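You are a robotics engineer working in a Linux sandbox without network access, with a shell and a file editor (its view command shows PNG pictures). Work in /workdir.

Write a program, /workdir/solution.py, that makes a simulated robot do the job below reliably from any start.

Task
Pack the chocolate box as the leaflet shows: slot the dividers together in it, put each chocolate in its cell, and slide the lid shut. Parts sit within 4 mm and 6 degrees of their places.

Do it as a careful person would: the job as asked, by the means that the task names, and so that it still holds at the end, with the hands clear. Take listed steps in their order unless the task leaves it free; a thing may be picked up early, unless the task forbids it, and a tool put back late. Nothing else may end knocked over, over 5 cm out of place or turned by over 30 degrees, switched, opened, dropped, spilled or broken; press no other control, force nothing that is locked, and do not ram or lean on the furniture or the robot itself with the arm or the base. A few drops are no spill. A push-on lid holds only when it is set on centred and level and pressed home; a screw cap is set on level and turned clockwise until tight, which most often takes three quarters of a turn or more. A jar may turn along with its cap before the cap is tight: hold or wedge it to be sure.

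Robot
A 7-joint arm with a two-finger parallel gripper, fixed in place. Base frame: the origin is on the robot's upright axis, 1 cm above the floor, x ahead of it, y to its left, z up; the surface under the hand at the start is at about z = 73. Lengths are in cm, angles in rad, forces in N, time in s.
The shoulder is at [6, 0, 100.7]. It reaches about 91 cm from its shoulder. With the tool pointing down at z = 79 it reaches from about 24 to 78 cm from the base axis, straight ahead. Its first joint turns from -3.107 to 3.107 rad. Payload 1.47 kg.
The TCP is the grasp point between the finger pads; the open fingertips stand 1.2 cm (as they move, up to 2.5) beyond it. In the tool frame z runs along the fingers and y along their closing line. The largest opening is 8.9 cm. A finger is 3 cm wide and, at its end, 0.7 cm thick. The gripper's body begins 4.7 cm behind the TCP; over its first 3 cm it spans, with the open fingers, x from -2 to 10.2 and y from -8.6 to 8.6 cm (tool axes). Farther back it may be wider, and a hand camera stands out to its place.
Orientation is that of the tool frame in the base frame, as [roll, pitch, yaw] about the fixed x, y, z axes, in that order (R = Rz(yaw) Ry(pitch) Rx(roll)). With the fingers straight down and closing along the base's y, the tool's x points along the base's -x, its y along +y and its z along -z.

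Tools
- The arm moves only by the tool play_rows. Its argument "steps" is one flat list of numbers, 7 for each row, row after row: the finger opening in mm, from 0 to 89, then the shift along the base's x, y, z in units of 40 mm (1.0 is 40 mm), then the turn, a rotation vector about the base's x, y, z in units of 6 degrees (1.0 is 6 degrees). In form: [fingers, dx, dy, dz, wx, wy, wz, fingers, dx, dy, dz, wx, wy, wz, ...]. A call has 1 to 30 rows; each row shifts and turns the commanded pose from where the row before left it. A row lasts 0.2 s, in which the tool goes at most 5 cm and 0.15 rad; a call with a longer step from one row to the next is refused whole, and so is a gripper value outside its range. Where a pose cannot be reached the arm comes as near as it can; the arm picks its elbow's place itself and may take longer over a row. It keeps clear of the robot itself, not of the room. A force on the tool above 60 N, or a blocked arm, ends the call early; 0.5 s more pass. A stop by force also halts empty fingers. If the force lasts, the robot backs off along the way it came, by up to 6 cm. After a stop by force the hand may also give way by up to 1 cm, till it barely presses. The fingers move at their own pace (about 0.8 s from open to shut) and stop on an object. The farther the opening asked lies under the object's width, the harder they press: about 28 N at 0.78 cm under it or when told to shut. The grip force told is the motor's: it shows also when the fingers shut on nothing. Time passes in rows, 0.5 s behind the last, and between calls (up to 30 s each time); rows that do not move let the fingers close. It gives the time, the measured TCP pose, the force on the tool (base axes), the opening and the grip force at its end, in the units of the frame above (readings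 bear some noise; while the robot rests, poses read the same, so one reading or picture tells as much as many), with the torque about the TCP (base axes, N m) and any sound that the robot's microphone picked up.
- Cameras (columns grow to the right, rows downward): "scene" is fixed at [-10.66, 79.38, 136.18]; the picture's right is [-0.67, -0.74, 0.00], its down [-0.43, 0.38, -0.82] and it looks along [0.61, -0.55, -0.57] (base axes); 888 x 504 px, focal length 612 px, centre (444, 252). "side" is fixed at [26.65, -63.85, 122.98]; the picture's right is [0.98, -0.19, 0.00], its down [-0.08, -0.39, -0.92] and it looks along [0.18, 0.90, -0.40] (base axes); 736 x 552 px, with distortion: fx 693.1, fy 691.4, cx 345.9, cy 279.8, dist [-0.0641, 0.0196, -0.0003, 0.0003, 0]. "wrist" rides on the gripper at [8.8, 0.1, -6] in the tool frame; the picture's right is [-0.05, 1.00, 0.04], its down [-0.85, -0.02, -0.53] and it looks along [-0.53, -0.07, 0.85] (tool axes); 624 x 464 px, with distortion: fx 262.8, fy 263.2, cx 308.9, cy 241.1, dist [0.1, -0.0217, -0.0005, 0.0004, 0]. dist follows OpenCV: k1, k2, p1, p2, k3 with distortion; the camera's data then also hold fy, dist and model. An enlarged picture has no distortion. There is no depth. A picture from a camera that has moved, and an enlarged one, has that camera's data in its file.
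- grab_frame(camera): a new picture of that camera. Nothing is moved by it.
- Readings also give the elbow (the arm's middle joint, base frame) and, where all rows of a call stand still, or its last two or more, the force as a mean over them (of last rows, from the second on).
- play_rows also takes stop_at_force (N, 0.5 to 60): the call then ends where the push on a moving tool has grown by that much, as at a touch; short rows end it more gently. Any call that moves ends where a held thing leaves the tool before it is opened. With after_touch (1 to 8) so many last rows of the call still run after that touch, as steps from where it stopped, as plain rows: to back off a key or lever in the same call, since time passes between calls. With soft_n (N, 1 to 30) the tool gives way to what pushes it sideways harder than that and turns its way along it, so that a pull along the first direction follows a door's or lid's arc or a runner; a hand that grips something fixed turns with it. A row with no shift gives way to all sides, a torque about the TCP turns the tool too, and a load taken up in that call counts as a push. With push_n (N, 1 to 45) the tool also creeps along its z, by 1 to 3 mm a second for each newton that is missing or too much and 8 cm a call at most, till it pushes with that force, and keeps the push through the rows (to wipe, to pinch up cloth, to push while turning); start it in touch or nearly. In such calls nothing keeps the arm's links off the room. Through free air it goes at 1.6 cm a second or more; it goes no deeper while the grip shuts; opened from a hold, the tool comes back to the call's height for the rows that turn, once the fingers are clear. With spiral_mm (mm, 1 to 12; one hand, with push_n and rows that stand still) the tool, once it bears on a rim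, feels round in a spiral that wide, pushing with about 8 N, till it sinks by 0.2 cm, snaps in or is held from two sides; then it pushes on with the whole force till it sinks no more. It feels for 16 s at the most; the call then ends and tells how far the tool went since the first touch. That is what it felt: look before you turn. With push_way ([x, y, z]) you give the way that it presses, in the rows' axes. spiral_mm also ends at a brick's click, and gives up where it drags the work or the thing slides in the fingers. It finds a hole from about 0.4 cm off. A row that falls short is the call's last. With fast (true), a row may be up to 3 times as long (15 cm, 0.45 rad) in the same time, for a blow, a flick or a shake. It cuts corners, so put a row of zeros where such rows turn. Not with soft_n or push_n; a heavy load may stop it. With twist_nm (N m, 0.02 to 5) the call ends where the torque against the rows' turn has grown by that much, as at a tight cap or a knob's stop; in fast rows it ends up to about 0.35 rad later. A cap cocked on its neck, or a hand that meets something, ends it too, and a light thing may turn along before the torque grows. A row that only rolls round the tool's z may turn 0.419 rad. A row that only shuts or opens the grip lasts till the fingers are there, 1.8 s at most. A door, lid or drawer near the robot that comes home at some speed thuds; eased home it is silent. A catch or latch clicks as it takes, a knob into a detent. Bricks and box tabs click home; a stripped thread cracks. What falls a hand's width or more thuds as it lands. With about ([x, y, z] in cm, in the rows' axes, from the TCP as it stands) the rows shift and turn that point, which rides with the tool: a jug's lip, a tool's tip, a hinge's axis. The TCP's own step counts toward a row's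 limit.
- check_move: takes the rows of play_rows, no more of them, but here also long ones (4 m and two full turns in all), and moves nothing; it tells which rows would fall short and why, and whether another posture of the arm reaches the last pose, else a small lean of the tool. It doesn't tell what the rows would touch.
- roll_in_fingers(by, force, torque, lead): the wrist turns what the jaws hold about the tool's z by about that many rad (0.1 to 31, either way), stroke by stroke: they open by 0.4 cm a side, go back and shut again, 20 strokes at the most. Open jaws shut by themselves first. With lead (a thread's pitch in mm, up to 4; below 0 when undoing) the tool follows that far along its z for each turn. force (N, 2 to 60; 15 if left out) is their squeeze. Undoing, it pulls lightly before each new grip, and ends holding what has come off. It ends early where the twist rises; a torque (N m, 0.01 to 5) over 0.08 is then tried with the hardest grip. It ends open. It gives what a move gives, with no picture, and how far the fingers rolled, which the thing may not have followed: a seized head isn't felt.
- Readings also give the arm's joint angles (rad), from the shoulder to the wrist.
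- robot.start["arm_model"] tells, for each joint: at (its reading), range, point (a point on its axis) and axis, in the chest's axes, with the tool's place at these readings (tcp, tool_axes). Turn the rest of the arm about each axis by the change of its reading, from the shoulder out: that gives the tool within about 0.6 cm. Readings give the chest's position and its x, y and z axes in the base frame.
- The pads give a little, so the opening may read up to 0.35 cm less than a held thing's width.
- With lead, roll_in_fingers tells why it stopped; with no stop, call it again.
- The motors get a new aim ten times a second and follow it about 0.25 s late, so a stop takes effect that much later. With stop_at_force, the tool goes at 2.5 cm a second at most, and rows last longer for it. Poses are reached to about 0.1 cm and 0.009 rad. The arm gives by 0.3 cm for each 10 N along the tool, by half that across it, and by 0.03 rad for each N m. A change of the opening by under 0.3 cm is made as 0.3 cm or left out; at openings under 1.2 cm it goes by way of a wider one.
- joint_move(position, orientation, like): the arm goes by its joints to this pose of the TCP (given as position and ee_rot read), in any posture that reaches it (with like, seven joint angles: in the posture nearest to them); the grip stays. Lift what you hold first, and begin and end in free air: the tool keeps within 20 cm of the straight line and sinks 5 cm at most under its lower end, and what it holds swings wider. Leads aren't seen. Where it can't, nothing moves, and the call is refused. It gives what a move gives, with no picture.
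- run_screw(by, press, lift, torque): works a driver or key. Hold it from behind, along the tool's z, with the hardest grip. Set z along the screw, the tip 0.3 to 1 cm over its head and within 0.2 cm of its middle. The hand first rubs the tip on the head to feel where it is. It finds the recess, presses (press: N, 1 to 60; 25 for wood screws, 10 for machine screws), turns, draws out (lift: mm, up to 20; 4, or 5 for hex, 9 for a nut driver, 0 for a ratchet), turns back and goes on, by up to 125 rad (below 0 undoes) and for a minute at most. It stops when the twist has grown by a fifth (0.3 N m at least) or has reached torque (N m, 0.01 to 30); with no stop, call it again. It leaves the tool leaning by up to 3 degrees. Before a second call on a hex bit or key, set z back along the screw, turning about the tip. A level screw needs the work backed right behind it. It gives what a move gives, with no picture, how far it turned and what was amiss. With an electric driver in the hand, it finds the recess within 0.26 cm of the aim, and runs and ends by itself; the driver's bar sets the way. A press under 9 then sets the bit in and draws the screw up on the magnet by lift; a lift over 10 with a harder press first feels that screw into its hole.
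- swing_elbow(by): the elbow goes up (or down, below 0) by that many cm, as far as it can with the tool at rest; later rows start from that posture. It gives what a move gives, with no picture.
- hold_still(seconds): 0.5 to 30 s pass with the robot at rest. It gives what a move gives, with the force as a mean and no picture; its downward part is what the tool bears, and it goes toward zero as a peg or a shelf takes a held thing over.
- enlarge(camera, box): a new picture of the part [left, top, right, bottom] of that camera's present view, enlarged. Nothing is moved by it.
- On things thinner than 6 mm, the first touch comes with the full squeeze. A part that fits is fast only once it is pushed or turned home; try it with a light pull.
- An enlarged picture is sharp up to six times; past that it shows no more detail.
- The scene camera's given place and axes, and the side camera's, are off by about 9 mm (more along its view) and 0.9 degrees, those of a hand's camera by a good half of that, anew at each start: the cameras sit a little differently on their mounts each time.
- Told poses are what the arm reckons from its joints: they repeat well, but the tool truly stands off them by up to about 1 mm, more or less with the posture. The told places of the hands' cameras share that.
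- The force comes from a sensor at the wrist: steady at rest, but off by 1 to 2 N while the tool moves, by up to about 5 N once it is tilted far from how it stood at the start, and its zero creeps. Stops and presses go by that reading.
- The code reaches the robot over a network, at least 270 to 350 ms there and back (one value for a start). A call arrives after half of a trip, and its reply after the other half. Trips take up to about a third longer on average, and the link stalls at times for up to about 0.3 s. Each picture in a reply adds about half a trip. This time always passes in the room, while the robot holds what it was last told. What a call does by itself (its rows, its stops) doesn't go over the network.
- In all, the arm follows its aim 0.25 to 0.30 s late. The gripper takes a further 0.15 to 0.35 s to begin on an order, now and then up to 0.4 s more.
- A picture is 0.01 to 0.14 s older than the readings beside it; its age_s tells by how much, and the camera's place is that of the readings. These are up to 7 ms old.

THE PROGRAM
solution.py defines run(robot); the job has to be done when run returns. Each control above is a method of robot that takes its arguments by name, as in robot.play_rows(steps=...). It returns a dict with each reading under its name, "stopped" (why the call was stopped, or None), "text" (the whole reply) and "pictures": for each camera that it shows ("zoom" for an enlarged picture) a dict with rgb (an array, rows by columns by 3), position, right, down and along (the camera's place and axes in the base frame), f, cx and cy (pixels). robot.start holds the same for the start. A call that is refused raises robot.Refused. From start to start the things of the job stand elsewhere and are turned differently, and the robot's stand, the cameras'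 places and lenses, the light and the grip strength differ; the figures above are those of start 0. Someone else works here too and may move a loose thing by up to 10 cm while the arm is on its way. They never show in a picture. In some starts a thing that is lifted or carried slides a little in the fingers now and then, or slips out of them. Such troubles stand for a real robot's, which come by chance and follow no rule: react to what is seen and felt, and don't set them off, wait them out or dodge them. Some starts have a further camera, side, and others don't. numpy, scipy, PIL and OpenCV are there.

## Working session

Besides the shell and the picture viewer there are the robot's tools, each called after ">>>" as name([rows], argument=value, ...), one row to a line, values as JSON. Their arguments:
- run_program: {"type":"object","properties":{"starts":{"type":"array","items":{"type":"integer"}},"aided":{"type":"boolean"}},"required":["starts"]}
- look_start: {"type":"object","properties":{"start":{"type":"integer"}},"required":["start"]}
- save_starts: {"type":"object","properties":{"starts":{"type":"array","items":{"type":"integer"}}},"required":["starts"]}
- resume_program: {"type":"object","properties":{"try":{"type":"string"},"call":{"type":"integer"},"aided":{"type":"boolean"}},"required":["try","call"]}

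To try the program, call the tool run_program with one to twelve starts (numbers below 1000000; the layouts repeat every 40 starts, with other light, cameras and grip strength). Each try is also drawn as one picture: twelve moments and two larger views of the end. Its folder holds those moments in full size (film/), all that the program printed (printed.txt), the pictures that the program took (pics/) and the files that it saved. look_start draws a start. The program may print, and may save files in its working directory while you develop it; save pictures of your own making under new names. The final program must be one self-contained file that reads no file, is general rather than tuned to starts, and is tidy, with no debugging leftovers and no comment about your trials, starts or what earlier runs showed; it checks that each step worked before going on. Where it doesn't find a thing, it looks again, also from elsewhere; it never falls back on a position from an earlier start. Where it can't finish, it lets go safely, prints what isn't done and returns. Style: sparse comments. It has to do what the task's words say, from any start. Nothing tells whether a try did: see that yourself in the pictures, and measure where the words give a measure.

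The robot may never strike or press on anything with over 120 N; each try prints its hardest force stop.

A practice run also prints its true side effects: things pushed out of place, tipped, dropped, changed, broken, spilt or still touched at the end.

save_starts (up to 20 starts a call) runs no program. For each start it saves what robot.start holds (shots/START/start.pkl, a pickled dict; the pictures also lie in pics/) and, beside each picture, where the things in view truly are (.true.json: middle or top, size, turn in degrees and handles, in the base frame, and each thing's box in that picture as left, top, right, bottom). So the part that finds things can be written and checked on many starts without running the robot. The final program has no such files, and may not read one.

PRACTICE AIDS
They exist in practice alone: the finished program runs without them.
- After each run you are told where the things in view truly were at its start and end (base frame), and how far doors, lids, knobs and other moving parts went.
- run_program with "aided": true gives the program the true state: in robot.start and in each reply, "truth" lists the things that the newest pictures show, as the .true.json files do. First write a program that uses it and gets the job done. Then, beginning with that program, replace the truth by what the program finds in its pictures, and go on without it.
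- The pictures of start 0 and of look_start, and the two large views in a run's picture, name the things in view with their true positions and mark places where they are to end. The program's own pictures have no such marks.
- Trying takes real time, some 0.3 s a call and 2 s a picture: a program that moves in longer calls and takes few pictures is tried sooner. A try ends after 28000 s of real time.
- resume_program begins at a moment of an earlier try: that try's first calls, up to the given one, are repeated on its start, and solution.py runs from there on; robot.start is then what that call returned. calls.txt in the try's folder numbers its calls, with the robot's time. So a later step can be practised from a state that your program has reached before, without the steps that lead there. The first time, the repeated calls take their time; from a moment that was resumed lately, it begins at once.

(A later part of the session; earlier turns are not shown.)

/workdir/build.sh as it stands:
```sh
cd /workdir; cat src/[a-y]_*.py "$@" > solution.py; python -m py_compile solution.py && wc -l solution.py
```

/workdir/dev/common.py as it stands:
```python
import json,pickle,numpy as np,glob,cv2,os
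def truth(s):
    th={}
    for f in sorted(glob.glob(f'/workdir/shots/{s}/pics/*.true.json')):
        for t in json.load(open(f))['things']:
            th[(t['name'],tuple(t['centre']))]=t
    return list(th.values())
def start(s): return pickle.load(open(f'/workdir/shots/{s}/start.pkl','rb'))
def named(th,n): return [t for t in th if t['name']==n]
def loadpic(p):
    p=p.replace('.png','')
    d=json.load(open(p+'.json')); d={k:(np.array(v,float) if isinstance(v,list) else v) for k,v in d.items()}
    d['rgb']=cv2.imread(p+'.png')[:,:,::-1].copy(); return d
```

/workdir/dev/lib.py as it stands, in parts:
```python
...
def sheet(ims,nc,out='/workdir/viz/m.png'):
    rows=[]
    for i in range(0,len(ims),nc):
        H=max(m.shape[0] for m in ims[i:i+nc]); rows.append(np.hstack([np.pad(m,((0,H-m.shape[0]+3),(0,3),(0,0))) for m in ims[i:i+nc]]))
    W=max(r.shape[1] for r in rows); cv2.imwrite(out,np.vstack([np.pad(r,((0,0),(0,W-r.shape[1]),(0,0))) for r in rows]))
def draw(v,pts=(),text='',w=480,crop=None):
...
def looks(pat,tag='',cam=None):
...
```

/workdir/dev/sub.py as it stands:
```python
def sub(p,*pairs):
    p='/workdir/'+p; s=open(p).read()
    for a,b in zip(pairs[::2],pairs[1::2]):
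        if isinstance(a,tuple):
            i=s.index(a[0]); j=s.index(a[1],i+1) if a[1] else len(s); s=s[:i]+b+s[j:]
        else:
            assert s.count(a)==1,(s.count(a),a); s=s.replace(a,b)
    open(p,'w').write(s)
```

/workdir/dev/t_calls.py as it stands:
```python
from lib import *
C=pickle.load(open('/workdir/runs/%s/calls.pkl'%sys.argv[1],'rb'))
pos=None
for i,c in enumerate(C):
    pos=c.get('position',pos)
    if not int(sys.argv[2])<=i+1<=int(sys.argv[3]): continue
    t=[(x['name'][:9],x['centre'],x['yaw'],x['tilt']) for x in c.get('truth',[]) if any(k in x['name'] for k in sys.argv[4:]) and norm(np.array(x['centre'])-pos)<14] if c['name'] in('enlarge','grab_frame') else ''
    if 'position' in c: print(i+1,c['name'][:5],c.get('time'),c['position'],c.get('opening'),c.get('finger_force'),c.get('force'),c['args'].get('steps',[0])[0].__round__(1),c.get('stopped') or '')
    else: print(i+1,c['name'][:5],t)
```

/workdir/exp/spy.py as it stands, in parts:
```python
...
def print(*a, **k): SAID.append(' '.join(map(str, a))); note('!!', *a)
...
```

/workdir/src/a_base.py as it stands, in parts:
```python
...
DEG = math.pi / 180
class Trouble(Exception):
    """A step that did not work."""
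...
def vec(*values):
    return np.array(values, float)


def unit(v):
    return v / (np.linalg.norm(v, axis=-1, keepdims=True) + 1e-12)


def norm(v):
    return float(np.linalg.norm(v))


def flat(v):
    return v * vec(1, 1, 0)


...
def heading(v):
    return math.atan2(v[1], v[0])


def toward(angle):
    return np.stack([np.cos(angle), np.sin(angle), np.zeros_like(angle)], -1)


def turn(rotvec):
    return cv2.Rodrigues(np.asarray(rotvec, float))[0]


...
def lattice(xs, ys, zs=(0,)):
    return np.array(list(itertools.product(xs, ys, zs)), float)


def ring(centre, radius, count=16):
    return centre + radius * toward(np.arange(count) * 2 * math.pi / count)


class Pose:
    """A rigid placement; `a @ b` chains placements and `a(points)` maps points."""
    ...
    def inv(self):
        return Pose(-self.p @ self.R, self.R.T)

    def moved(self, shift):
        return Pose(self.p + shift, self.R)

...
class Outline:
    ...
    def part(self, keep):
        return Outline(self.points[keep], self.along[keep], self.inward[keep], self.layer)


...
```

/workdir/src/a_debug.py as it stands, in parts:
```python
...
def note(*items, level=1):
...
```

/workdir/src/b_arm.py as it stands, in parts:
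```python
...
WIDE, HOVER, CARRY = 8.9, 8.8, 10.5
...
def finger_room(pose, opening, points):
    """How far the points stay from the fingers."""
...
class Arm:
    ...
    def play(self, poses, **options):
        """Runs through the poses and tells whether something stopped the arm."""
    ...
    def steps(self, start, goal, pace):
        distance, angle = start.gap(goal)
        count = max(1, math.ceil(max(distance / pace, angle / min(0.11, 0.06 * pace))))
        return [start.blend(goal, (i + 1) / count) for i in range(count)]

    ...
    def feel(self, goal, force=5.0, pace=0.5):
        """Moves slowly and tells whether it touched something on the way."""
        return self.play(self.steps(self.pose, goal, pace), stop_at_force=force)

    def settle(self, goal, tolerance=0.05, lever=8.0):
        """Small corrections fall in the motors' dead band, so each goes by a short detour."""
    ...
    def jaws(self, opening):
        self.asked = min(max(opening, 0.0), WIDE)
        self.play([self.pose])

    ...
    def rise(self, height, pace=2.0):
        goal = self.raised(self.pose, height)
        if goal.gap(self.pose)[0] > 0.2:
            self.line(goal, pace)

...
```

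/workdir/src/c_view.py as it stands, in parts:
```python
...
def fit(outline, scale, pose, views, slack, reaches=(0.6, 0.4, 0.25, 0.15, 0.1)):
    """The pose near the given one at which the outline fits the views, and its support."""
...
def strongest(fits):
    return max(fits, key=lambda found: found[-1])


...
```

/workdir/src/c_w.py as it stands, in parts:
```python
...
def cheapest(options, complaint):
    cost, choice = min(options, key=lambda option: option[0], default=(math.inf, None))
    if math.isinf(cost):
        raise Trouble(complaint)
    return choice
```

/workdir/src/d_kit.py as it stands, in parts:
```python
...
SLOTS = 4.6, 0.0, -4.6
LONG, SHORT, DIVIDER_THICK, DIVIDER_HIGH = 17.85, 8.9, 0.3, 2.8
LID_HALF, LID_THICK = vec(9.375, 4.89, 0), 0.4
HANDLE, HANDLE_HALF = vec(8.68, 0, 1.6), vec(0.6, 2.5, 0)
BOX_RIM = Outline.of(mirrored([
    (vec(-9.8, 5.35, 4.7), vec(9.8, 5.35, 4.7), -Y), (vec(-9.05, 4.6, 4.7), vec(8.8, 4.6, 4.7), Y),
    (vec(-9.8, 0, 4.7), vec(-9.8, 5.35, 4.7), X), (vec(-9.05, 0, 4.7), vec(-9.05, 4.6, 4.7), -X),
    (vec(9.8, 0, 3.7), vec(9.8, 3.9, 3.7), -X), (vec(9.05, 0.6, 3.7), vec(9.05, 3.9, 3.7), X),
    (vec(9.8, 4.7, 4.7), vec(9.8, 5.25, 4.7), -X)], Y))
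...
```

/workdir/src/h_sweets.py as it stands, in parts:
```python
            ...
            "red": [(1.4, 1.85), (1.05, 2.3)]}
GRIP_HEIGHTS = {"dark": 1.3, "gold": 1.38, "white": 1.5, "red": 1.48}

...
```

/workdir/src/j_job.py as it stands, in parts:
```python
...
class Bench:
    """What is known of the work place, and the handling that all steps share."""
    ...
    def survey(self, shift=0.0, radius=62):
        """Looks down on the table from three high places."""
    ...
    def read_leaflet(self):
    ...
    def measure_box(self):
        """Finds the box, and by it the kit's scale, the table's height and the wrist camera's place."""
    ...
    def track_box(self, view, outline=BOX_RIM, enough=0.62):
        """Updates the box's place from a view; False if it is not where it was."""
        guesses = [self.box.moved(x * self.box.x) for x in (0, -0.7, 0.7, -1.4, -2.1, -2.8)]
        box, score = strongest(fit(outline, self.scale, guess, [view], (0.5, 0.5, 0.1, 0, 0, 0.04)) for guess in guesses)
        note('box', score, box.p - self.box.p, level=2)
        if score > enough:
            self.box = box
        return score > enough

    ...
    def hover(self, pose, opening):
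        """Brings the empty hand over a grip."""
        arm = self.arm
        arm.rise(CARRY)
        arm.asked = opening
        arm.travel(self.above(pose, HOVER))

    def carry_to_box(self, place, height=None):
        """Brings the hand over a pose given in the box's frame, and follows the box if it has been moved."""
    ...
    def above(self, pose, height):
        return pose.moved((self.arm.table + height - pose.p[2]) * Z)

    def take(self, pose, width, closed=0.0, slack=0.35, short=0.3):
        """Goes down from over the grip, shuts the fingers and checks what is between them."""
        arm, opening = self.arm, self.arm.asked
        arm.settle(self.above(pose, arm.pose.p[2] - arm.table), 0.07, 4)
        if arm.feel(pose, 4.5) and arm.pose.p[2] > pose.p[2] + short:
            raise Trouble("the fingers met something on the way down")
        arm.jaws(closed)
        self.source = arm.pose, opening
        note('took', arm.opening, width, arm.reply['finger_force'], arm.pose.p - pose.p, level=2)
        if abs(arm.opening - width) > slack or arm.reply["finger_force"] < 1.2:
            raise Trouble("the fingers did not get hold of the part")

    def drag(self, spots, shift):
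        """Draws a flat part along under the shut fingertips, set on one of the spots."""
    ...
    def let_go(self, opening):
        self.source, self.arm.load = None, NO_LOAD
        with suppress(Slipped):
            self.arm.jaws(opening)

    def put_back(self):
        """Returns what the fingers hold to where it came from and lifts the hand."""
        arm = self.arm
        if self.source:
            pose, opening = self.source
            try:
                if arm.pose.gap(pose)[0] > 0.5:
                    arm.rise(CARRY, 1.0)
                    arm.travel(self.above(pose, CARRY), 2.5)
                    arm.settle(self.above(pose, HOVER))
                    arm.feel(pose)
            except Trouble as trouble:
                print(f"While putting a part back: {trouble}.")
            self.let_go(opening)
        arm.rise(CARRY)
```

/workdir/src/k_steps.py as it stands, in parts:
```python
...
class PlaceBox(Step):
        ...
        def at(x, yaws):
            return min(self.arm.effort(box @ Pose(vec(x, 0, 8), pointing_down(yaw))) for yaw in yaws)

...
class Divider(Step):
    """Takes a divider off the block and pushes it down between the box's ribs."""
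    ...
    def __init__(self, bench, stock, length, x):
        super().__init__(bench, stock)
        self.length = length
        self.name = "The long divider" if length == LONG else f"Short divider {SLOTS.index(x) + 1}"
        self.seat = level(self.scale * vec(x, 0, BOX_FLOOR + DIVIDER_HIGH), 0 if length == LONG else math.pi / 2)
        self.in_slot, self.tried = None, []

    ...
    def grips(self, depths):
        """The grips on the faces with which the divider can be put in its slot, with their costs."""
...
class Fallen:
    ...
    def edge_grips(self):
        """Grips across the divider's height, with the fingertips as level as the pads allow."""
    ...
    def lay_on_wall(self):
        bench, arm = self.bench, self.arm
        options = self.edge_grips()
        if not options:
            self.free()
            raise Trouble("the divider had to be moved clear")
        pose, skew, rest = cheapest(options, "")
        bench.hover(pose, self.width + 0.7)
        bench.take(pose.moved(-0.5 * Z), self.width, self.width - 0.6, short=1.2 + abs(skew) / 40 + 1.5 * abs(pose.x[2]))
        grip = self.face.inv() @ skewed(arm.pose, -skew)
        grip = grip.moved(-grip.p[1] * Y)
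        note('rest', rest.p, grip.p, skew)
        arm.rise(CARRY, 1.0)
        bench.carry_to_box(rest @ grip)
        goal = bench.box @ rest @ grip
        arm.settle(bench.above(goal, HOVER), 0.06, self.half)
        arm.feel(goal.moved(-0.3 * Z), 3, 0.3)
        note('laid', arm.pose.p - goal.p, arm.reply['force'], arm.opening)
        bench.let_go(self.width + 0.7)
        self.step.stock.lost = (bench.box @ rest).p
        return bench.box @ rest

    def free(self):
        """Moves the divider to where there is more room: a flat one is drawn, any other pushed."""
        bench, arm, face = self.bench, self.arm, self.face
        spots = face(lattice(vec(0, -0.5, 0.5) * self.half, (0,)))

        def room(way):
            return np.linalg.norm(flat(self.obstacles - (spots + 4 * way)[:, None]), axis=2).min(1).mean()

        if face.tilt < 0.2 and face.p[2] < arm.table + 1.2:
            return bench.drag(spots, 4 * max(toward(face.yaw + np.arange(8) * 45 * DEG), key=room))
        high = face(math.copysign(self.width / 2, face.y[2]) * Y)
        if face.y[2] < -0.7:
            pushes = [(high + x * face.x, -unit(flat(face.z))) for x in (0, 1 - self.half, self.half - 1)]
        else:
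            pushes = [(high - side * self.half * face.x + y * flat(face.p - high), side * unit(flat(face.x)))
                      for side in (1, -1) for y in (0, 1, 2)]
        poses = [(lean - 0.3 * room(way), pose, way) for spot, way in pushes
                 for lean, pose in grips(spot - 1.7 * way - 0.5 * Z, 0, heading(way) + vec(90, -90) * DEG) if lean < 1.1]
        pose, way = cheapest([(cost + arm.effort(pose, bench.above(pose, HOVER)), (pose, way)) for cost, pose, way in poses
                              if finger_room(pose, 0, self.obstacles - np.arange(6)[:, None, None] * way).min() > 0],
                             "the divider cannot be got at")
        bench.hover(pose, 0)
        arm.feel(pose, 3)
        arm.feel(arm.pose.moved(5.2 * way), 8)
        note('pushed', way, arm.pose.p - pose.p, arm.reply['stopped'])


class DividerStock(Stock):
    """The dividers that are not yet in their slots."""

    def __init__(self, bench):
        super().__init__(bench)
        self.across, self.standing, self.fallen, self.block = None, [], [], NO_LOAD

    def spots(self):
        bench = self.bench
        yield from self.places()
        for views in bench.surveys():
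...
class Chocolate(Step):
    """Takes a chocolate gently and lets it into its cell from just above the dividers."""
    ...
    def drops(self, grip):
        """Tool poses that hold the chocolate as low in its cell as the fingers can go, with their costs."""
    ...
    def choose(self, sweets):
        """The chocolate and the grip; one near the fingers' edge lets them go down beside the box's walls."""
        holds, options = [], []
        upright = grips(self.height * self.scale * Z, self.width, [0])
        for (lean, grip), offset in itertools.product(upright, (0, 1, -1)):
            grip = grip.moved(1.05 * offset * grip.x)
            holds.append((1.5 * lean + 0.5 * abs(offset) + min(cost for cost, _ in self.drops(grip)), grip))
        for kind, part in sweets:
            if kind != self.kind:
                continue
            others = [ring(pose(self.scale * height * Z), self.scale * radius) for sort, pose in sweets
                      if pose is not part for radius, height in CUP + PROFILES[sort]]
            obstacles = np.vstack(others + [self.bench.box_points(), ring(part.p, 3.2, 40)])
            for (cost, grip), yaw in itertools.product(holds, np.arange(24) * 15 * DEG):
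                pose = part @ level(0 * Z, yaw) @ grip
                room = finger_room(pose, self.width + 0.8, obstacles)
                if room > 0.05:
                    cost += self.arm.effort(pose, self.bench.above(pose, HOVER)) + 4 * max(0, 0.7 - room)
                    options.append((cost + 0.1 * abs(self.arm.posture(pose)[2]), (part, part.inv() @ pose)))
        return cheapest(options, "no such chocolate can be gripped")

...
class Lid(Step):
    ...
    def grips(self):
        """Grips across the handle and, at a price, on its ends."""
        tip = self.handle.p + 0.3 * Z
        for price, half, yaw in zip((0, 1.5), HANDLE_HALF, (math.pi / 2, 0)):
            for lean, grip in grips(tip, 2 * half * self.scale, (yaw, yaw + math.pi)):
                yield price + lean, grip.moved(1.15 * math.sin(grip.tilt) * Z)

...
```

```bash
cd /workdir/dev; grep -E '^#(18[0-9]|19[0-9]|20[0-9]|21[0-9]|23[0-9]|34[0-9]|35[0-9]) ' /workdir/runs/038_start52/notes.txt | cut -c1-150; python t_calls.py 038_start52 190 198 short | cut -c1-170; echo; grep -E '^#([4-9][0-9]|1[0-4][0-9]) ' /workdir/runs/038_start53/notes.txt | grep -v aligned | cut -c1-130
```

```text
#182 box 1.00 [0.10 -0.02 -0.04]
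#182 Short divider 2 1.00 -0.02 0.005
#188 dividers 0 [[8.90 [11.25 70.59 75.65] 0.55 0.05]]
#194 examined [[8.90 [10.94 70.53 75.86] -0.05 -0.001]]
#197 took 2.16 2.70 0.70 [0.05 0.09 0.56]
#197 !! Short divider 3: the fingers did not get hold of the part.
#197 at [10.99 67.31 77.73] 418.00 None
#201 box 1.00 [0.004 -0.003 0.020]
#201 Short divider 3 0.012 1.08 0.04
#207 dividers 0 [[8.90 [11.30 70.64 75.55] 0.53 0.03]]
#213 examined [[8.90 [11.01 70.57 75.83] -0.05 -0.003]]
#216 took 2.12 2.70 0.10 [0.05 0.02 0.59]
#216 !! Short divider 3: the fingers did not get hold of the part.
#216 at [11.05 67.28 77.73] 464.70 None
#232 examined [[8.90 [10.18 70.70 75.95] -0.24 -0.005]]
#236 took 2.12 2.70 0.20 [0.05 0.06 0.76]
#236 !! Short divider 3: the fingers did not get hold of the part.
#236 at [10.21 67.45 77.78] 513.30 None
#341 dividers 0 [[8.90 [10.95 71.19 75.48] 0.44 0.05]]
#347 examined [[8.90 [10.75 71.09 75.84] -0.04 -0.003]]
#350 took 2.12 2.70 0.10 [0.02 -0.007 0.58]
#350 !! Short divider 3: the fingers did not get hold of the part.
#350 at [10.63 67.78 77.74] 793.60 None
#354 box 1.00 [-0.009 -0.02 0.002]
#354 Short divider 3 0.011 1.28 0.009
#354 !! Not done from this step on. Short divider 3: it did not work after several attempts.
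190 enlar []
191 play_ 401.1 [4.99, 64.4, 87.87] 8.84 0.1 [-0.6, -0.3, 0.2] 89.0 
192 enlar []
193 play_ 404.1 [10.37, 64.34, 89.35] 8.84 0.1 [-0.6, -0.1, 0.1] 89.0 
194 enlar []
195 play_ 413.0 [10.97, 67.21, 82.53] 3.44 0.1 [-0.5, 0.3, 0.0] 34.0 
196 play_ 416.4 [10.98, 67.29, 77.67] 3.44 0.1 [-0.7, -0.2, 1.1] 34.0 stopped in row 11: the force on the tool changed by as much as was asked; the commanded pose now lie
197 play_ 418.0 [10.99, 67.31, 77.73] 2.16 0.7 [-0.2, 0.7, 1.2] 21.0 
198 play_ 419.5 [10.88, 67.23, 77.7] 3.32 0.1 [-1.1, 0.0, 1.7] 34.0 

#42 box 1.00 [-0.000 -0.03 -0.004]
#48 dividers 4 []
#48 grip [-2.26 0.000 1.34] 0.000 0 1.30
#50 hover 1.00
#52 took 0.29 0.29 25.10 [-0.04 0.004 0.05]
#56 box 1.00 [1.37 0.28 -0.006]
#58 in hand 0.84 [-0.007 0.05 -0.015] [0.000 0.003 0.004]
#62 blocked [0.11 0.09 3.97] [0.90 0.70 1.30]
#64 box 1.00 [1.38 0.25 0.02]
#66 in hand 0.80 [0.02 -0.03 0.03] [-0.000 -0.009 0.002]
#70 blocked [0.10 0.02 4.01] [0.000 0.20 2.00]
#72 box 0.91 [0.67 0.21 -0.003]
#74 in hand 0.50 [1.09 -0.016 0.03] [0.000 -0.009 -0.003]
#77 blocked [0.05 0.04 3.99] [0.80 0.80 1.50]
#79 box 0.87 [0.69 0.13 -0.016]
#81 in hand 0.86 [0.005 -0.009 -0.000] [0.000 -0.013 -0.003]
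#84 blocked [0.12 0.06 4.06] [0.70 0.70 0.70]
#86 box 0.85 [0.67 0.20 -0.004]
#88 in hand 0.61 [0.48 0.03 -0.009] [-0.000 -0.008 0.002]
#92 blocked [0.08 0.05 4.03] [0.50 0.70 0.10]
#94 box 0.82 [1.37 0.29 0.004]
#96 in hand 0.54 [0.23 -0.05 0.003] [0.000 -0.015 -0.002]
#100 blocked [0.03 0.016 4.13] [0.000 0.60 0.80]
#100 !! The long divider: the divider does not go between the ribs.
#100 at [42.59 38.86 83.24] 165.90 stopped in row 3: the force on the tool changed by as much as was asked; the commanded pose now
#110 box 0.52 [-1.07 -0.21 0.04]
#112 box searched 1.00 [-5.69 -1.14 0.007]
#114 box 1.00 [-0.03 0.003 0.020]
#114 The long divider 0.08 0.000 0.001
#120 dividers 4 []
#120 grip [-2.26 0.000 1.34] 0.000 0 1.30
#122 hover 1.00
#124 took 0.29 0.29 23.90 [0.05 -0.04 -0.008]
#128 box 1.00 [-0.011 -0.006 -0.03]
#130 in hand 0.87 [0.02 -0.08 -0.001] [0.000 0.005 -0.001]
#135 lower 4.20 [-0.03 0.008 3.63] 0.000
#142 lower 2.80 [-0.001 -0.012 2.30] -0.30
#145 lower 1.40 [0.03 -0.05 0.95] 0.10
#146 gap [-0.02 -0.02 0.06] [0.70 0.80 1.50]
```

```bash
cd /workdir/dev; cat > t_x.py <<'E'
from lib import *
ims=[]
for l in looks('038_start53'):
    if l.call in (56,128) and l.cam=='wrist': ims.append(draw(l.view,[BOX_RIM.at(l.box,l.scale).points],l.call,560))
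for l in looks('038_start52'):
    if l.call in (186,190,192,194):
        ims.append(draw(l.view,[],l.call,560,ring(vec(11,70.5,75.5),7)))
        if l.call==194: print(l.table,[(t['name'],t['centre'],t['yaw'],t['tilt'],t['size']) for t in l.truth if 'divider' in t['name']])
sheet(ims,2)
E
python t_x.py
```

```text
73.78789706328445 [('long divider', [26.5, 52.6, 75.6], 26.0, 0, [17.3, 0.3, 2.7]), ('short divider', [26.5, 52.6, 75.6], -64.0, 0, [8.7, 0.3, 2.7]), ('short divider', [11.1, 70.5, 75.0], -90.0, 64, [8.7, 0.3, 2.7]), ('short divider', [22.5, 50.7, 75.6], -64.0, 0, [8.7, 0.3, 2.7]), ('divider block', [10.8, 70.7, 74.5], 0.0, 0, [15.3, 6.8, 1.5])]
```

View /workdir/viz/m.png

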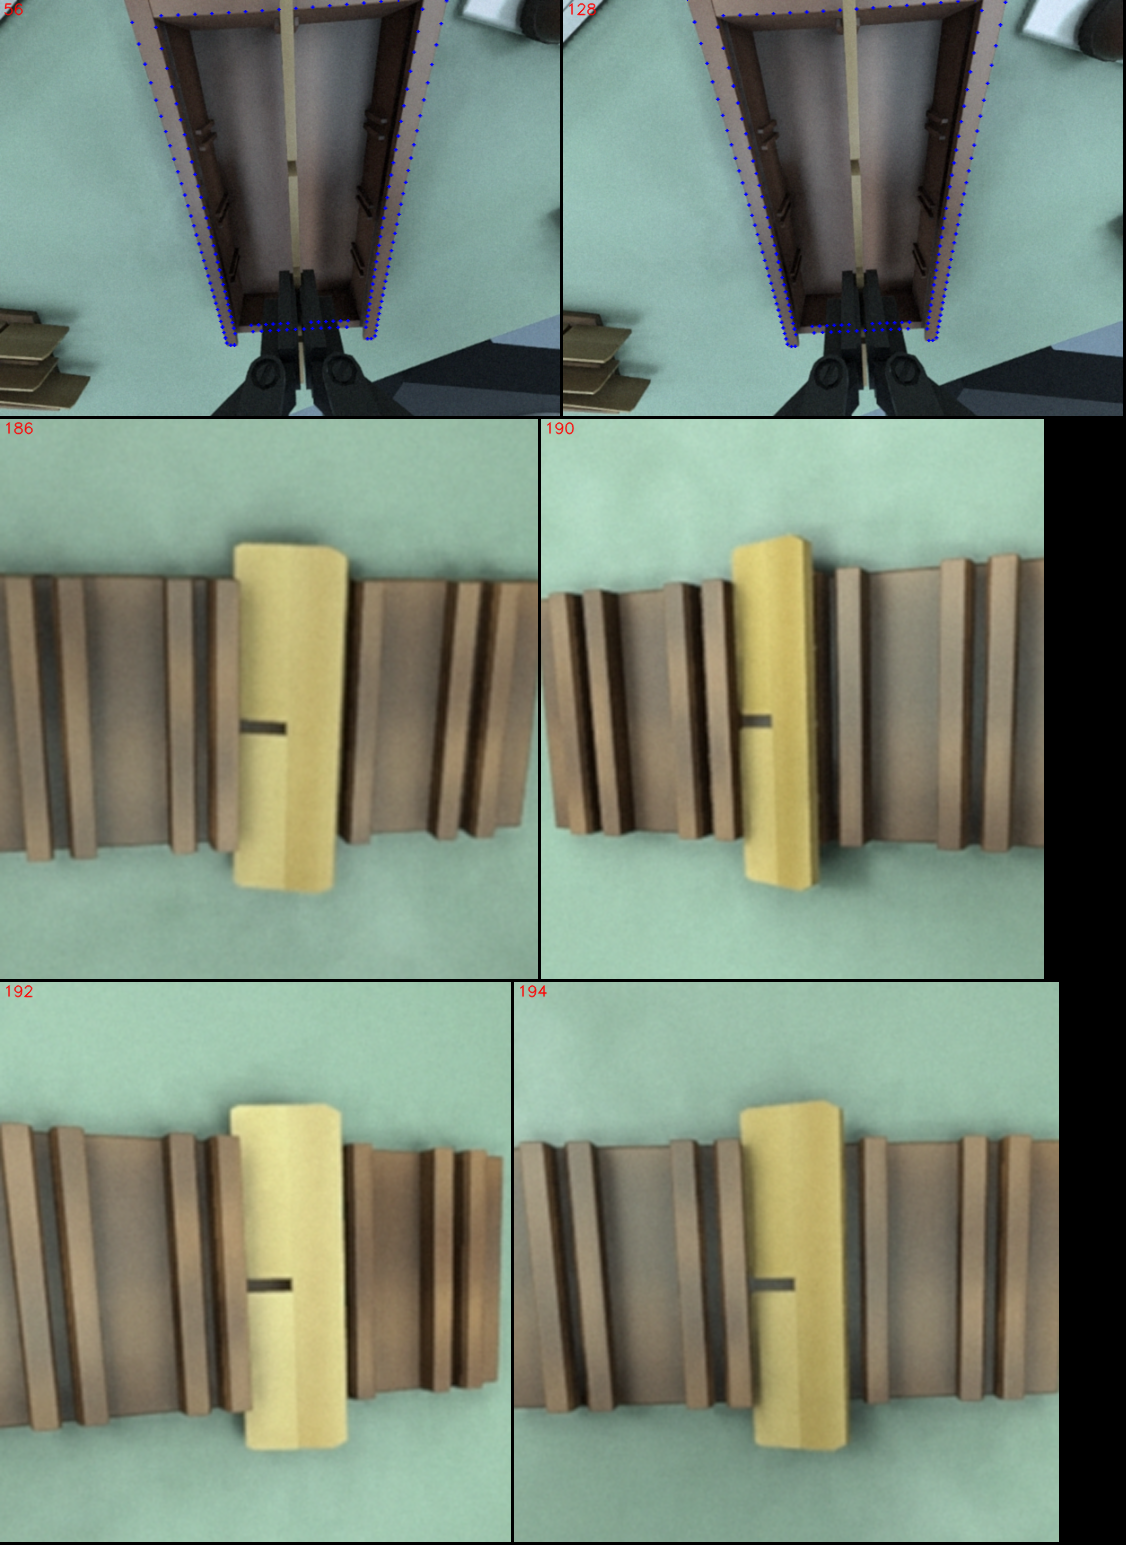

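```bash
cd /workdir; grep -E '^#(3[5-9][0-9]|4[0-9][0-9]) ' runs/038_start50/notes.txt | grep -v aligned | cut -c1-130; cd dev; python t_calls.py 038_start50 392 424 zzz | grep play | cut -c1-110; cd ..; echo; grep -E '^#(3[4-9][0-9]|4[0-9][0-9]) ' runs/038_start43/notes.txt | grep -v aligned | cut -c1-130; grep -E '^#(3[0-9]|4[0-9]|5[0-9]) ' runs/038_start47/notes.txt | grep -v aligned | cut -c1-100
cat > solution.py <<'E'
def run(robot):
    r = robot.play_rows(steps=[40,0,0,0,0,0,0]); print(r['opening'])
    robot.play_rows(steps=[40,0,0,.5,0,0,0]*4)
E
```

```text
#350 box 1.00 [0.07 -0.06 -0.03]
#350 Chocolate 8 (white) 1.00 True [0.017 0.05 -0.000]
#354 lid 1.00
#354 lid grip 1.18 10.00 0 0.48
#356 hover 1.00
#358 took 1.40 1.18 19.80 [-0.008 -0.005 0.03]
#362 lid in hand 1 2 1.00 [0.06 -0.002 -0.72] [0.008 -0.03 0.005]
#364 lid in hand 1 2 0.98 [-0.06 0.019 -0.03] [-0.002 0.003 -0.006]
#367 lid in hand 1 2 1.00 [0.03 -0.13 -0.09] [-0.012 -0.002 0.008]
#369 lid in hand 1 2 0.99 [-0.04 0.06 0.08] [0.011 0.005 -0.004]
#374 tip 0.44 1.40
#376 tip error 0.51
#384 shoved 0.88 [-0.03 0.015 0.000] 0.14
#387 shoved 0.92 [-0.02 0.011 0.000] 0.04
#390 shoved 0.92 [-1.49 0.06 0.000] -0.012
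#393 shoved 0.93 [-2.17 -0.03 0.000] 0.013
#397 box 1.00 [0.003 -0.02 -0.018]
#397 lid at 0.12 7.45
#402 lid 0.90
#406 pushed [0.60 -1.70 0.60] None
#410 box 0.24 [0.12 0.81 0.10]
#412 box searched 1.00 [-4.46 12.74 -0.06]
#414 box 1.00 [0.019 0.003 0.07]
#414 lid at 1.00 12.23
#418 pushed [0.70 -0.70 0.000] None
#422 box 0.44 [-0.80 2.44 0.000]
#424 box searched 0.98 [-2.09 3.62 -0.07]
#426 box 0.95 [-0.011 -0.005 0.04]
#426 lid at 0.96 2.93
#429 pushed [1.00 -1.40 0.30] None
#433 box 1.00 [-0.47 0.85 0.013]
#433 lid at 0.99 0.015
#433 !! The box is packed and its lid is shut.
392 play_ 758.3 [45.04, 26.01, 80.82] 1.4 20.0 [0.3, -0.9, 0.4] 0.0 
394 play_ 760.6 [45.05, 26.02, 80.82] 2.52 0.0 [0.3, -0.4, 0.4] 24.8 
395 play_ 762.8 [45.1, 26.01, 83.83] 8.89 0.1 [0.0, -0.6, 0.4] 89.0 
396 play_ 765.7 [37.3, 42.41, 97.45] 8.89 0.1 [0.3, -0.8, 0.4] 89.0 
398 play_ 769.4 [35.89, 34.08, 95.21] 8.89 0.0 [0.1, -0.9, 0.3] 89.0 
400 play_ 772.6 [42.97, 26.21, 95.27] 8.89 0.2 [0.0, 0.0, 0.5] 89.0 
403 play_ 779.2 [45.41, 26.29, 83.78] 2.76 0.0 [0.4, -0.4, 0.1] 27.8 
404 play_ 781.5 [45.4, 26.18, 80.51] 2.76 0.1 [0.6, -0.6, 0.3] 27.8 
405 play_ 788.4 [44.21, 36.36, 80.54] 2.76 0.3 [0.5, -0.7, -0.2] 27.8 
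406 play_ 792.5 [43.57, 41.87, 80.55] 2.81 0.4 [0.6, -1.7, 0.6] 27.8 
407 play_ 793.8 [43.68, 41.2, 80.54] 2.76 0.0 [0.4, -0.5, 0.1] 27.8 
408 play_ 795.8 [43.68, 41.19, 83.83] 8.84 0.1 [0.3, -0.8, -0.1] 89.0 
409 play_ 798.3 [37.31, 42.43, 97.45] 8.84 0.1 [0.5, -0.9, 0.1] 89.0 
411 play_ 802.1 [38.77, 43.62, 100.94] 8.84 0.0 [0.3, -0.4, 0.2] 89.0 
413 play_ 805.8 [33.76, 54.49, 97.42] 8.84 0.1 [0.4, -0.6, 0.2] 89.0 
415 play_ 809.3 [43.43, 41.42, 83.8] 2.73 0.1 [0.4, -0.5, 0.1] 27.8 
416 play_ 811.5 [43.45, 41.32, 80.57] 2.73 0.1 [0.5, -0.7, 0.0] 27.8 
417 play_ 818.4 [41.0, 51.48, 80.55] 2.76 0.3 [0.5, -1.0, 0.3] 27.8 
418 play_ 821.3 [40.1, 54.84, 80.52] 2.76 0.0 [0.7, -0.7, 0.0] 27.8 
419 play_ 822.6 [40.25, 54.24, 80.52] 2.73 0.0 [0.5, -0.4, -0.1] 27.8 
420 play_ 824.6 [40.26, 54.19, 83.86] 8.89 0.1 [0.7, -0.6, -0.1] 89.0 
421 play_ 827.1 [33.81, 54.49, 97.49] 8.89 0.0 [0.6, -0.8, 0.3] 89.0 
423 play_ 830.9 [35.19, 55.84, 100.9] 8.89 0.0 [0.3, -0.3, 0.3] 89.0 

#342 lid in hand 1 2 1.00 [0.02 -0.014 0.07] [0.007 0.009 -0.000]
#344 lid in hand 2 2 0.88 [-0.11 -0.08 -0.30] [-0.011 -0.002 0.002]
#351 lid in hand 1 2 1.00 [0.11 0.09 0.24] [0.003 0.001 -0.004]
#353 lid in hand 2 2 0.84 [-0.05 -0.07 -0.27] [-0.004 -0.003 0.003]
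#357 lid in hand 1 2 1.00 [0.04 0.05 0.22] [0.005 0.003 -0.002]
#359 lid in hand 2 2 0.84 [-0.10 -0.09 -0.23] [-0.003 -0.003 0.003]
#364 tip 0.31 0.10
#366 tip 0.06 0.30
#368 tip -0.03 1.50
#370 tip error 0.05
#376 shoved 0.98 [-1.52 -0.015 0.000] 0.03
#376 !! lid blocked 0.000 -0.016
#379 shoved 0.99 [-0.002 0.001 -0.000] -0.007
#380 lid in hand 1 2 1.00 [0.10 0.09 0.29] [0.005 0.003 -0.002]
#382 lid in hand 2 2 0.85 [-0.09 -0.07 -0.26] [-0.007 -0.003 0.002]
#387 lid in hand 1 2 1.00 [0.08 0.05 0.24] [0.007 0.003 -0.001]
#389 lid in hand 2 2 0.83 [-0.05 -0.07 -0.24] [-0.005 -0.003 0.002]
#394 tip 0.20 0.000
#396 tip 0.12 0.10
#398 tip -0.04 1.20
#400 tip error 0.016
#407 shoved 0.98 [-1.47 -0.013 0.000] -0.09
#407 !! lid blocked -0.10 0.03
#410 shoved 0.99 [0.003 -0.001 0.000] -0.011
#411 lid in hand 1 2 1.00 [0.04 0.11 0.21] [0.001 0.003 -0.002]
#413 lid in hand 2 2 0.84 [-0.09 -0.08 -0.22] [-0.004 -0.002 0.001]
#418 lid in hand 1 2 1.00 [0.12 0.07 0.22] [0.004 -0.002 0.000]
#420 lid in hand 2 2 0.84 [-0.06 -0.06 -0.21] [-0.003 -0.000 -0.000]
#425 tip 0.10 0.20
#427 tip 0.07 0.20
#429 tip -0.010 0.80
#431 tip error 0.03
#441 shoved 0.96 [-0.012 -0.004 0.000] -0.03
#445 shoved 0.96 [-0.015 -0.02 0.000] -0.12
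#449 shoved 0.95 [0.003 -0.03 0.000] -0.09
#453 shoved 0.95 [-0.004 -0.014 0.000] -0.06
#458 box 1.00 [0.04 0.002 0.03]
#458 lid at 1.00 9.60
#463 pushed [-1.00 -1.20 1.00] None
#468 box 1.00 [0.61 0.78 0.011]
#468 lid at 0.96 -0.015
#468 !! The box is packed and its lid is shut.
#30 dividers 4 []
#30 grip [-2.56 0.000 1.30] 10.00 0 1.30
#32 hover 1.00
#34 took 0.29 0.28 24.40 [0.007 0.06 -0.019]
#38 box 1.00 [1.22 0.69 0.018]
#40 in hand 0.62 [0.83 0.02 0.03] [-0.000 -0.002 0.007]
#44 blocked [0.08 0.08 3.74] [0.60 -0.20 3.20]
#46 box 0.99 [0.58 0.39 0.02]
#48 in hand 0.65 [0.52 0.03 0.09] [-0.000 -0.003 -0.001]
#51 blocked [0.05 0.03 3.83] [0.10 -0.60 0.90]
#53 box 0.98 [-0.008 0.012 -0.006]
#55 in hand 0.65 [0.71 -0.011 -0.07] [0.000 -0.003 0.002]
#59 lower 4.20 [-0.04 -0.04 3.49] 0.20
```

>>> resume_program(try="038_start51", call=308, aided=true)

```text
start 51: the program ran to its end; ended at 605 s after 2 calls; force stops 0; side effects: none; picture: runs/039_start51/film.png
truly, at the start (base frame, cm): chocolate box middle [51.6, 42.6, 75.8], turned 84.0 degrees; long divider middle [31.5, 61.6, 75.5], turned 17.0 degrees; short divider middle [35.7, 59.5, 75.5], turned -166.0 degrees; short divider middle [34.1, 56.7, 75.5], turned -160.0 degrees; short divider middle [34.3, 54.5, 75.5], turned -154.0 degrees; dark chocolate truffle middle [62.7, 4.0, 75.4], turned -128.0 degrees; gold foil praline middle [68.9, 8.6, 75.5], turned 134.0 degrees; white chocolate praline middle [57.4, 15.5, 75.1], turned -69.0 degrees; red foil praline middle [54.0, 17.9, 75.2], turned 32.0 degrees; white chocolate praline middle [58.7, 9.7, 75.1], turned 34.0 degrees; red foil praline middle [60.0, 19.2, 75.2], turned -155.0 degrees; dark chocolate truffle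 middle [56.8, 23.7, 75.4], turned -129.0 degrees; gold foil praline middle [63.5, 14.1, 75.5], turned -86.0 degrees; sliding lid middle [77.1, 19.2, 75.8], turned 137.0 degrees
truly, at the end (base frame, cm): chocolate box middle [51.6, 42.9, 75.8], turned 144.0 degrees; long divider middle [51.6, 42.9, 75.4], turned 144.0 degrees; short divider middle [48.0, 45.6, 75.4], turned -126.0 degrees; short divider middle [55.2, 40.3, 75.4], turned -126.0 degrees; short divider middle [51.6, 42.9, 75.4], turned -126.0 degrees; dark chocolate truffle middle [55.6, 37.1, 75.3], turned -31.0 degrees; gold foil praline middle [47.5, 48.7, 75.4], turned -148.0 degrees; white chocolate praline middle [57.4, 15.5, 75.1], turned -69.0 degrees; red foil praline middle [54.0, 17.9, 75.2], turned 32.0 degrees; white chocolate praline middle [48.5, 42.4, 75.0], turned 75.0 degrees; red foil praline middle [44.9, 45.0, 75.1], turned -169.0 degrees; dark chocolate truffle middle [56.8, 23.7, 75.4], turned -124.0 degrees; gold foil praline middle [52.0, 39.7, 75.4], turned -54.0 degrees; sliding lid middle [77.1, 19.2, 75.8], turned 137.0 degrees; chocolate platter middle [60.5, 14.5, 73.8], turned -58.0 degrees; lid rest middle [77.7, 20.8, 74.2], turned -75.0 degrees
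4.0
```

```bash
cd /workdir/dev; cat > t_x.py <<'E'
from lib import *
class O: pass
for s in (.92,.96,1.0):
  for idx in (0,3,1):
    b=O(); b.arm=O(); b.arm.effort=lambda *a:0; b.eyes=None; b.scale=s; b.kinds=['dark']*8; b.box=Pose(); b.above=lambda p,h:p
    c=Chocolate(b,None,idx); g=[g for l,g in grips(1.15*s*Z,c.width,[0]) if l==0][0]
    print(s,idx,*['%.2f:%.2f'%(o,min(k for k,_ in c.drops(g.moved(o*g.x)))/4) for o in (0,.5,.6,.7,.8,.9,1,1.05)])
E
python t_x.py
```

```text
0.92 0 0.00:2.02 0.50:2.02 0.60:2.02 0.70:2.02 0.80:2.02 0.90:2.02 1.00:1.66 1.05:1.66
0.92 3 0.00:2.94 0.50:2.94 0.60:2.94 0.70:2.94 0.80:2.94 0.90:2.94 1.00:2.18 1.05:1.66
0.92 1 0.00:1.66 0.50:1.66 0.60:1.66 0.70:1.66 0.80:1.66 0.90:1.66 1.00:1.66 1.05:1.66
0.96 0 0.00:2.10 0.50:2.10 0.60:2.10 0.70:2.10 0.80:2.10 0.90:2.10 1.00:1.70 1.05:1.70
0.96 3 0.00:3.06 0.50:3.06 0.60:3.06 0.70:3.06 0.80:3.06 0.90:3.06 1.00:1.70 1.05:1.70
0.96 1 0.00:1.70 0.50:1.70 0.60:1.70 0.70:1.70 0.80:1.70 0.90:1.70 1.00:1.70 1.05:1.70
1.0 0 0.00:2.18 0.50:2.18 0.60:2.18 0.70:2.18 0.80:2.18 0.90:1.78 1.00:1.78 1.05:1.78
1.0 3 0.00:3.18 0.50:3.18 0.60:3.18 0.70:3.18 0.80:3.18 0.90:1.78 1.00:1.78 1.05:1.78
1.0 1 0.00:1.78 0.50:1.78 0.60:1.78 0.70:1.78 0.80:1.78 0.90:1.78 1.00:1.78 1.05:1.78
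```

```bash
cd /workdir; cat > /tmp/e.py <<'E'
import sys,re; sys.path.insert(0,'dev')
from sub import sub
sub('src/h_sweets.py','"dark": 1.3, "gold": 1.38','"dark": 1.22, "gold": 1.33')
sub('src/d_kit.py','LID_HALF, LID_THICK =','BLOCK_TOP = 1.55\nLID_HALF, LID_THICK =')
sub('src/j_job.py',
("        guesses = [self.box.moved(x * self.box.x) for x in (0, -0.7","        note('box', score"),
'''        fits = [fit(outline, self.scale, self.box.moved(x * self.box.x), [view], (0.5, 0.5, 0.1, 0, 0, 0.04))
                for x in (0, -0.7, 0.7, -1.4, -2.1, -2.8)]
        box, score = strongest(fits) if strongest(fits)[1] > fits[0][1] + 0.12 else fits[0]
''',
'''        arm.jaws(closed)
        self.source = arm.pose, opening
''','''        self.source = arm.pose, opening
        arm.jaws(closed)
''')
sub('src/k_steps.py',
'itertools.product(upright, (0, 1, -1)):\n            grip = grip.moved(1.05 * offset * grip.x)',
'itertools.product(upright, (0, 0.95, -0.95, 1.05, -1.05)):\n            grip = grip.moved(offset * grip.x)',
"self.in_slot, self.tried = None, []","self.in_slot, self.tried, self.awkward = None, [], False",
'''        options = self.edge_grips()
        if not options:
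            self.free()
''','''        options = [] if self.step.awkward else self.edge_grips()
        self.step.awkward = bool(options)  # until the grip has held
        if not options:
            self.free()
''',
'''        arm.rise(CARRY, 1.0)
        bench.carry_to_box(rest @ grip)
''','''        arm.rise(CARRY, 1.0)
        self.step.awkward = False
        bench.carry_to_box(rest @ grip)
''',
('    def free(self):','\n\nclass DividerStock'),
'''    def room(self, shift):
        """How good a place the divider would have, moved by this much: clear of things, yet near the box."""
        spots = self.face(lattice(vec(0, -0.7, 0.7) * self.half, (0,))) + shift
        clear = np.linalg.norm(flat(self.obstacles - spots[:, None]), axis=2).min(1)
        return np.minimum(clear, 4).mean() - 0.05 * norm(spots[0] - self.bench.box.p)

    def free(self):
        """Moves the divider to where there is more room: a flat one is drawn, any other pushed."""
        bench, arm, face = self.bench, self.arm, self.face
        if face.tilt < 0.2 and face.p[2] < arm.table + 1.2:
            shift = max(4 * toward(face.yaw + np.arange(8) * 45 * DEG), key=self.room)
            return bench.drag(face(lattice(vec(0, -0.5, 0.5) * self.half, (0,))), shift)
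        pose, shift = cheapest(self.pushes(), "the divider cannot be got at")
        bench.hover(pose, 0)
        arm.settle(bench.above(pose, HOVER), 0.07, 4)
        arm.feel(pose, 3)
        arm.feel(arm.pose.moved(shift), 8)
        note('pushed', shift, arm.pose.p - pose.p, arm.reply['stopped'])

    def pushes(self):
        """Pushes that topple a divider standing on its head, or else shift it along and off the block."""
        bench, face = self.bench, self.face
        high = face(math.copysign(self.width / 2, face.y[2]) * Y) - 0.5 * Z
        on_block = (np.linalg.norm(flat(self.step.stock.block - face.p), axis=1) < 2.6).sum() > 20
        if on_block:
            high[2] = max(high[2] - 0.4, self.arm.table + BLOCK_TOP * bench.scale + 0.14)
        if face.y[2] < -0.7:
            pushes = [(high + x * face.x, -unit(flat(face.z)), 5) for x in (0, 1 - self.half, self.half - 1)]
        else:
            pushes = [(high - side * self.half * face.x + y * flat(face.p - high), side * unit(flat(face.x)),
                       12 if on_block else 5) for side in (1, -1) for y in (0.3, 0, 1, 2)]
        for (spot, way, far), yaw in itertools.product(pushes, (90, -90, 0, 180)):
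            passed = self.obstacles - np.arange(far + 1)[:, None, None] * way
            for lean, pose in grips(spot - 2.3 * way, 0, [heading(way) + yaw * DEG]):
                if lean < 1.1 and finger_room(pose, 0, passed).min() > 0:
                    effort = self.arm.effort(pose, pose.moved(far * way), bench.above(pose, HOVER))
                    yield effort + 2 * lean + (yaw % 180 == 0) - self.room((far - 1.5) * way), (pose, far * way)
''')
E
python /tmp/e.py; cat > exp/bay.py <<'E'


def run(robot):
    bench = Bench(robot)
    bench.survey(); bench.read_leaflet(); bench.measure_box()
    stock, arm = DividerStock(bench), bench.arm
    Divider(bench, stock, LONG, 0.0).run()
    insert = Divider.insert
    def once(self, grip):
        if self.attempt == 0 and len(stock.standing) == 1:
            src = bench.source[0]; part = src @ grip.inv()
            side = part.y * np.sign(part.y @ (MID - part.p))
            goal = Pose(src.p + 1.3 * side + 0.3 * Z, turn(np.cross(Z, side) * 0.5) @ src.R)
            goal = goal.moved(part.p - 2.4 * Z + 1.3 * side - (goal @ grip.inv())(-2.7 * Z))
            arm.play(arm.steps(arm.pose, goal.moved(3 * Z), 1.5)); arm.feel(goal.moved(-0.3 * Z), 3)
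            bench.let_go(2.5); arm.play(arm.steps(arm.pose, arm.pose.moved(-3 * arm.pose.z), 1))
            raise Trouble('laid in a bay on purpose')
        insert(self, grip)
    Divider.insert = once
    MID = np.mean([p.p for _, p in stock.standing], 0)
    try:
        for x in SLOTS:
            step = Divider(bench, stock, SHORT, x); step.tries = 7; step.run()
        print('ALL IN')
    except Trouble as t: print('FAILED', step.name, t)
    bench.put_back()
E
bash build.sh exp/bay.py exp/spy.py
```

```text
2218 solution.py
```

```bash
cd /workdir; cat > /tmp/e.py <<'E'
import sys,re; sys.path.insert(0,'dev')
from sub import sub
sub('src/k_steps.py',
'''        on_block = (np.linalg.norm(flat(self.step.stock.block - face.p), axis=1) < 2.6).sum() > 20
''','''        beneath = np.linalg.norm(flat(self.step.stock.block - face.p), axis=1) < 2.6
        on_block = beneath.sum() > 20 and abs(face.x[2]) < 0.07
''')
E
python /tmp/e.py; bash build.sh exp/bay.py exp/spy.py
```

```text
2219 solution.py
```

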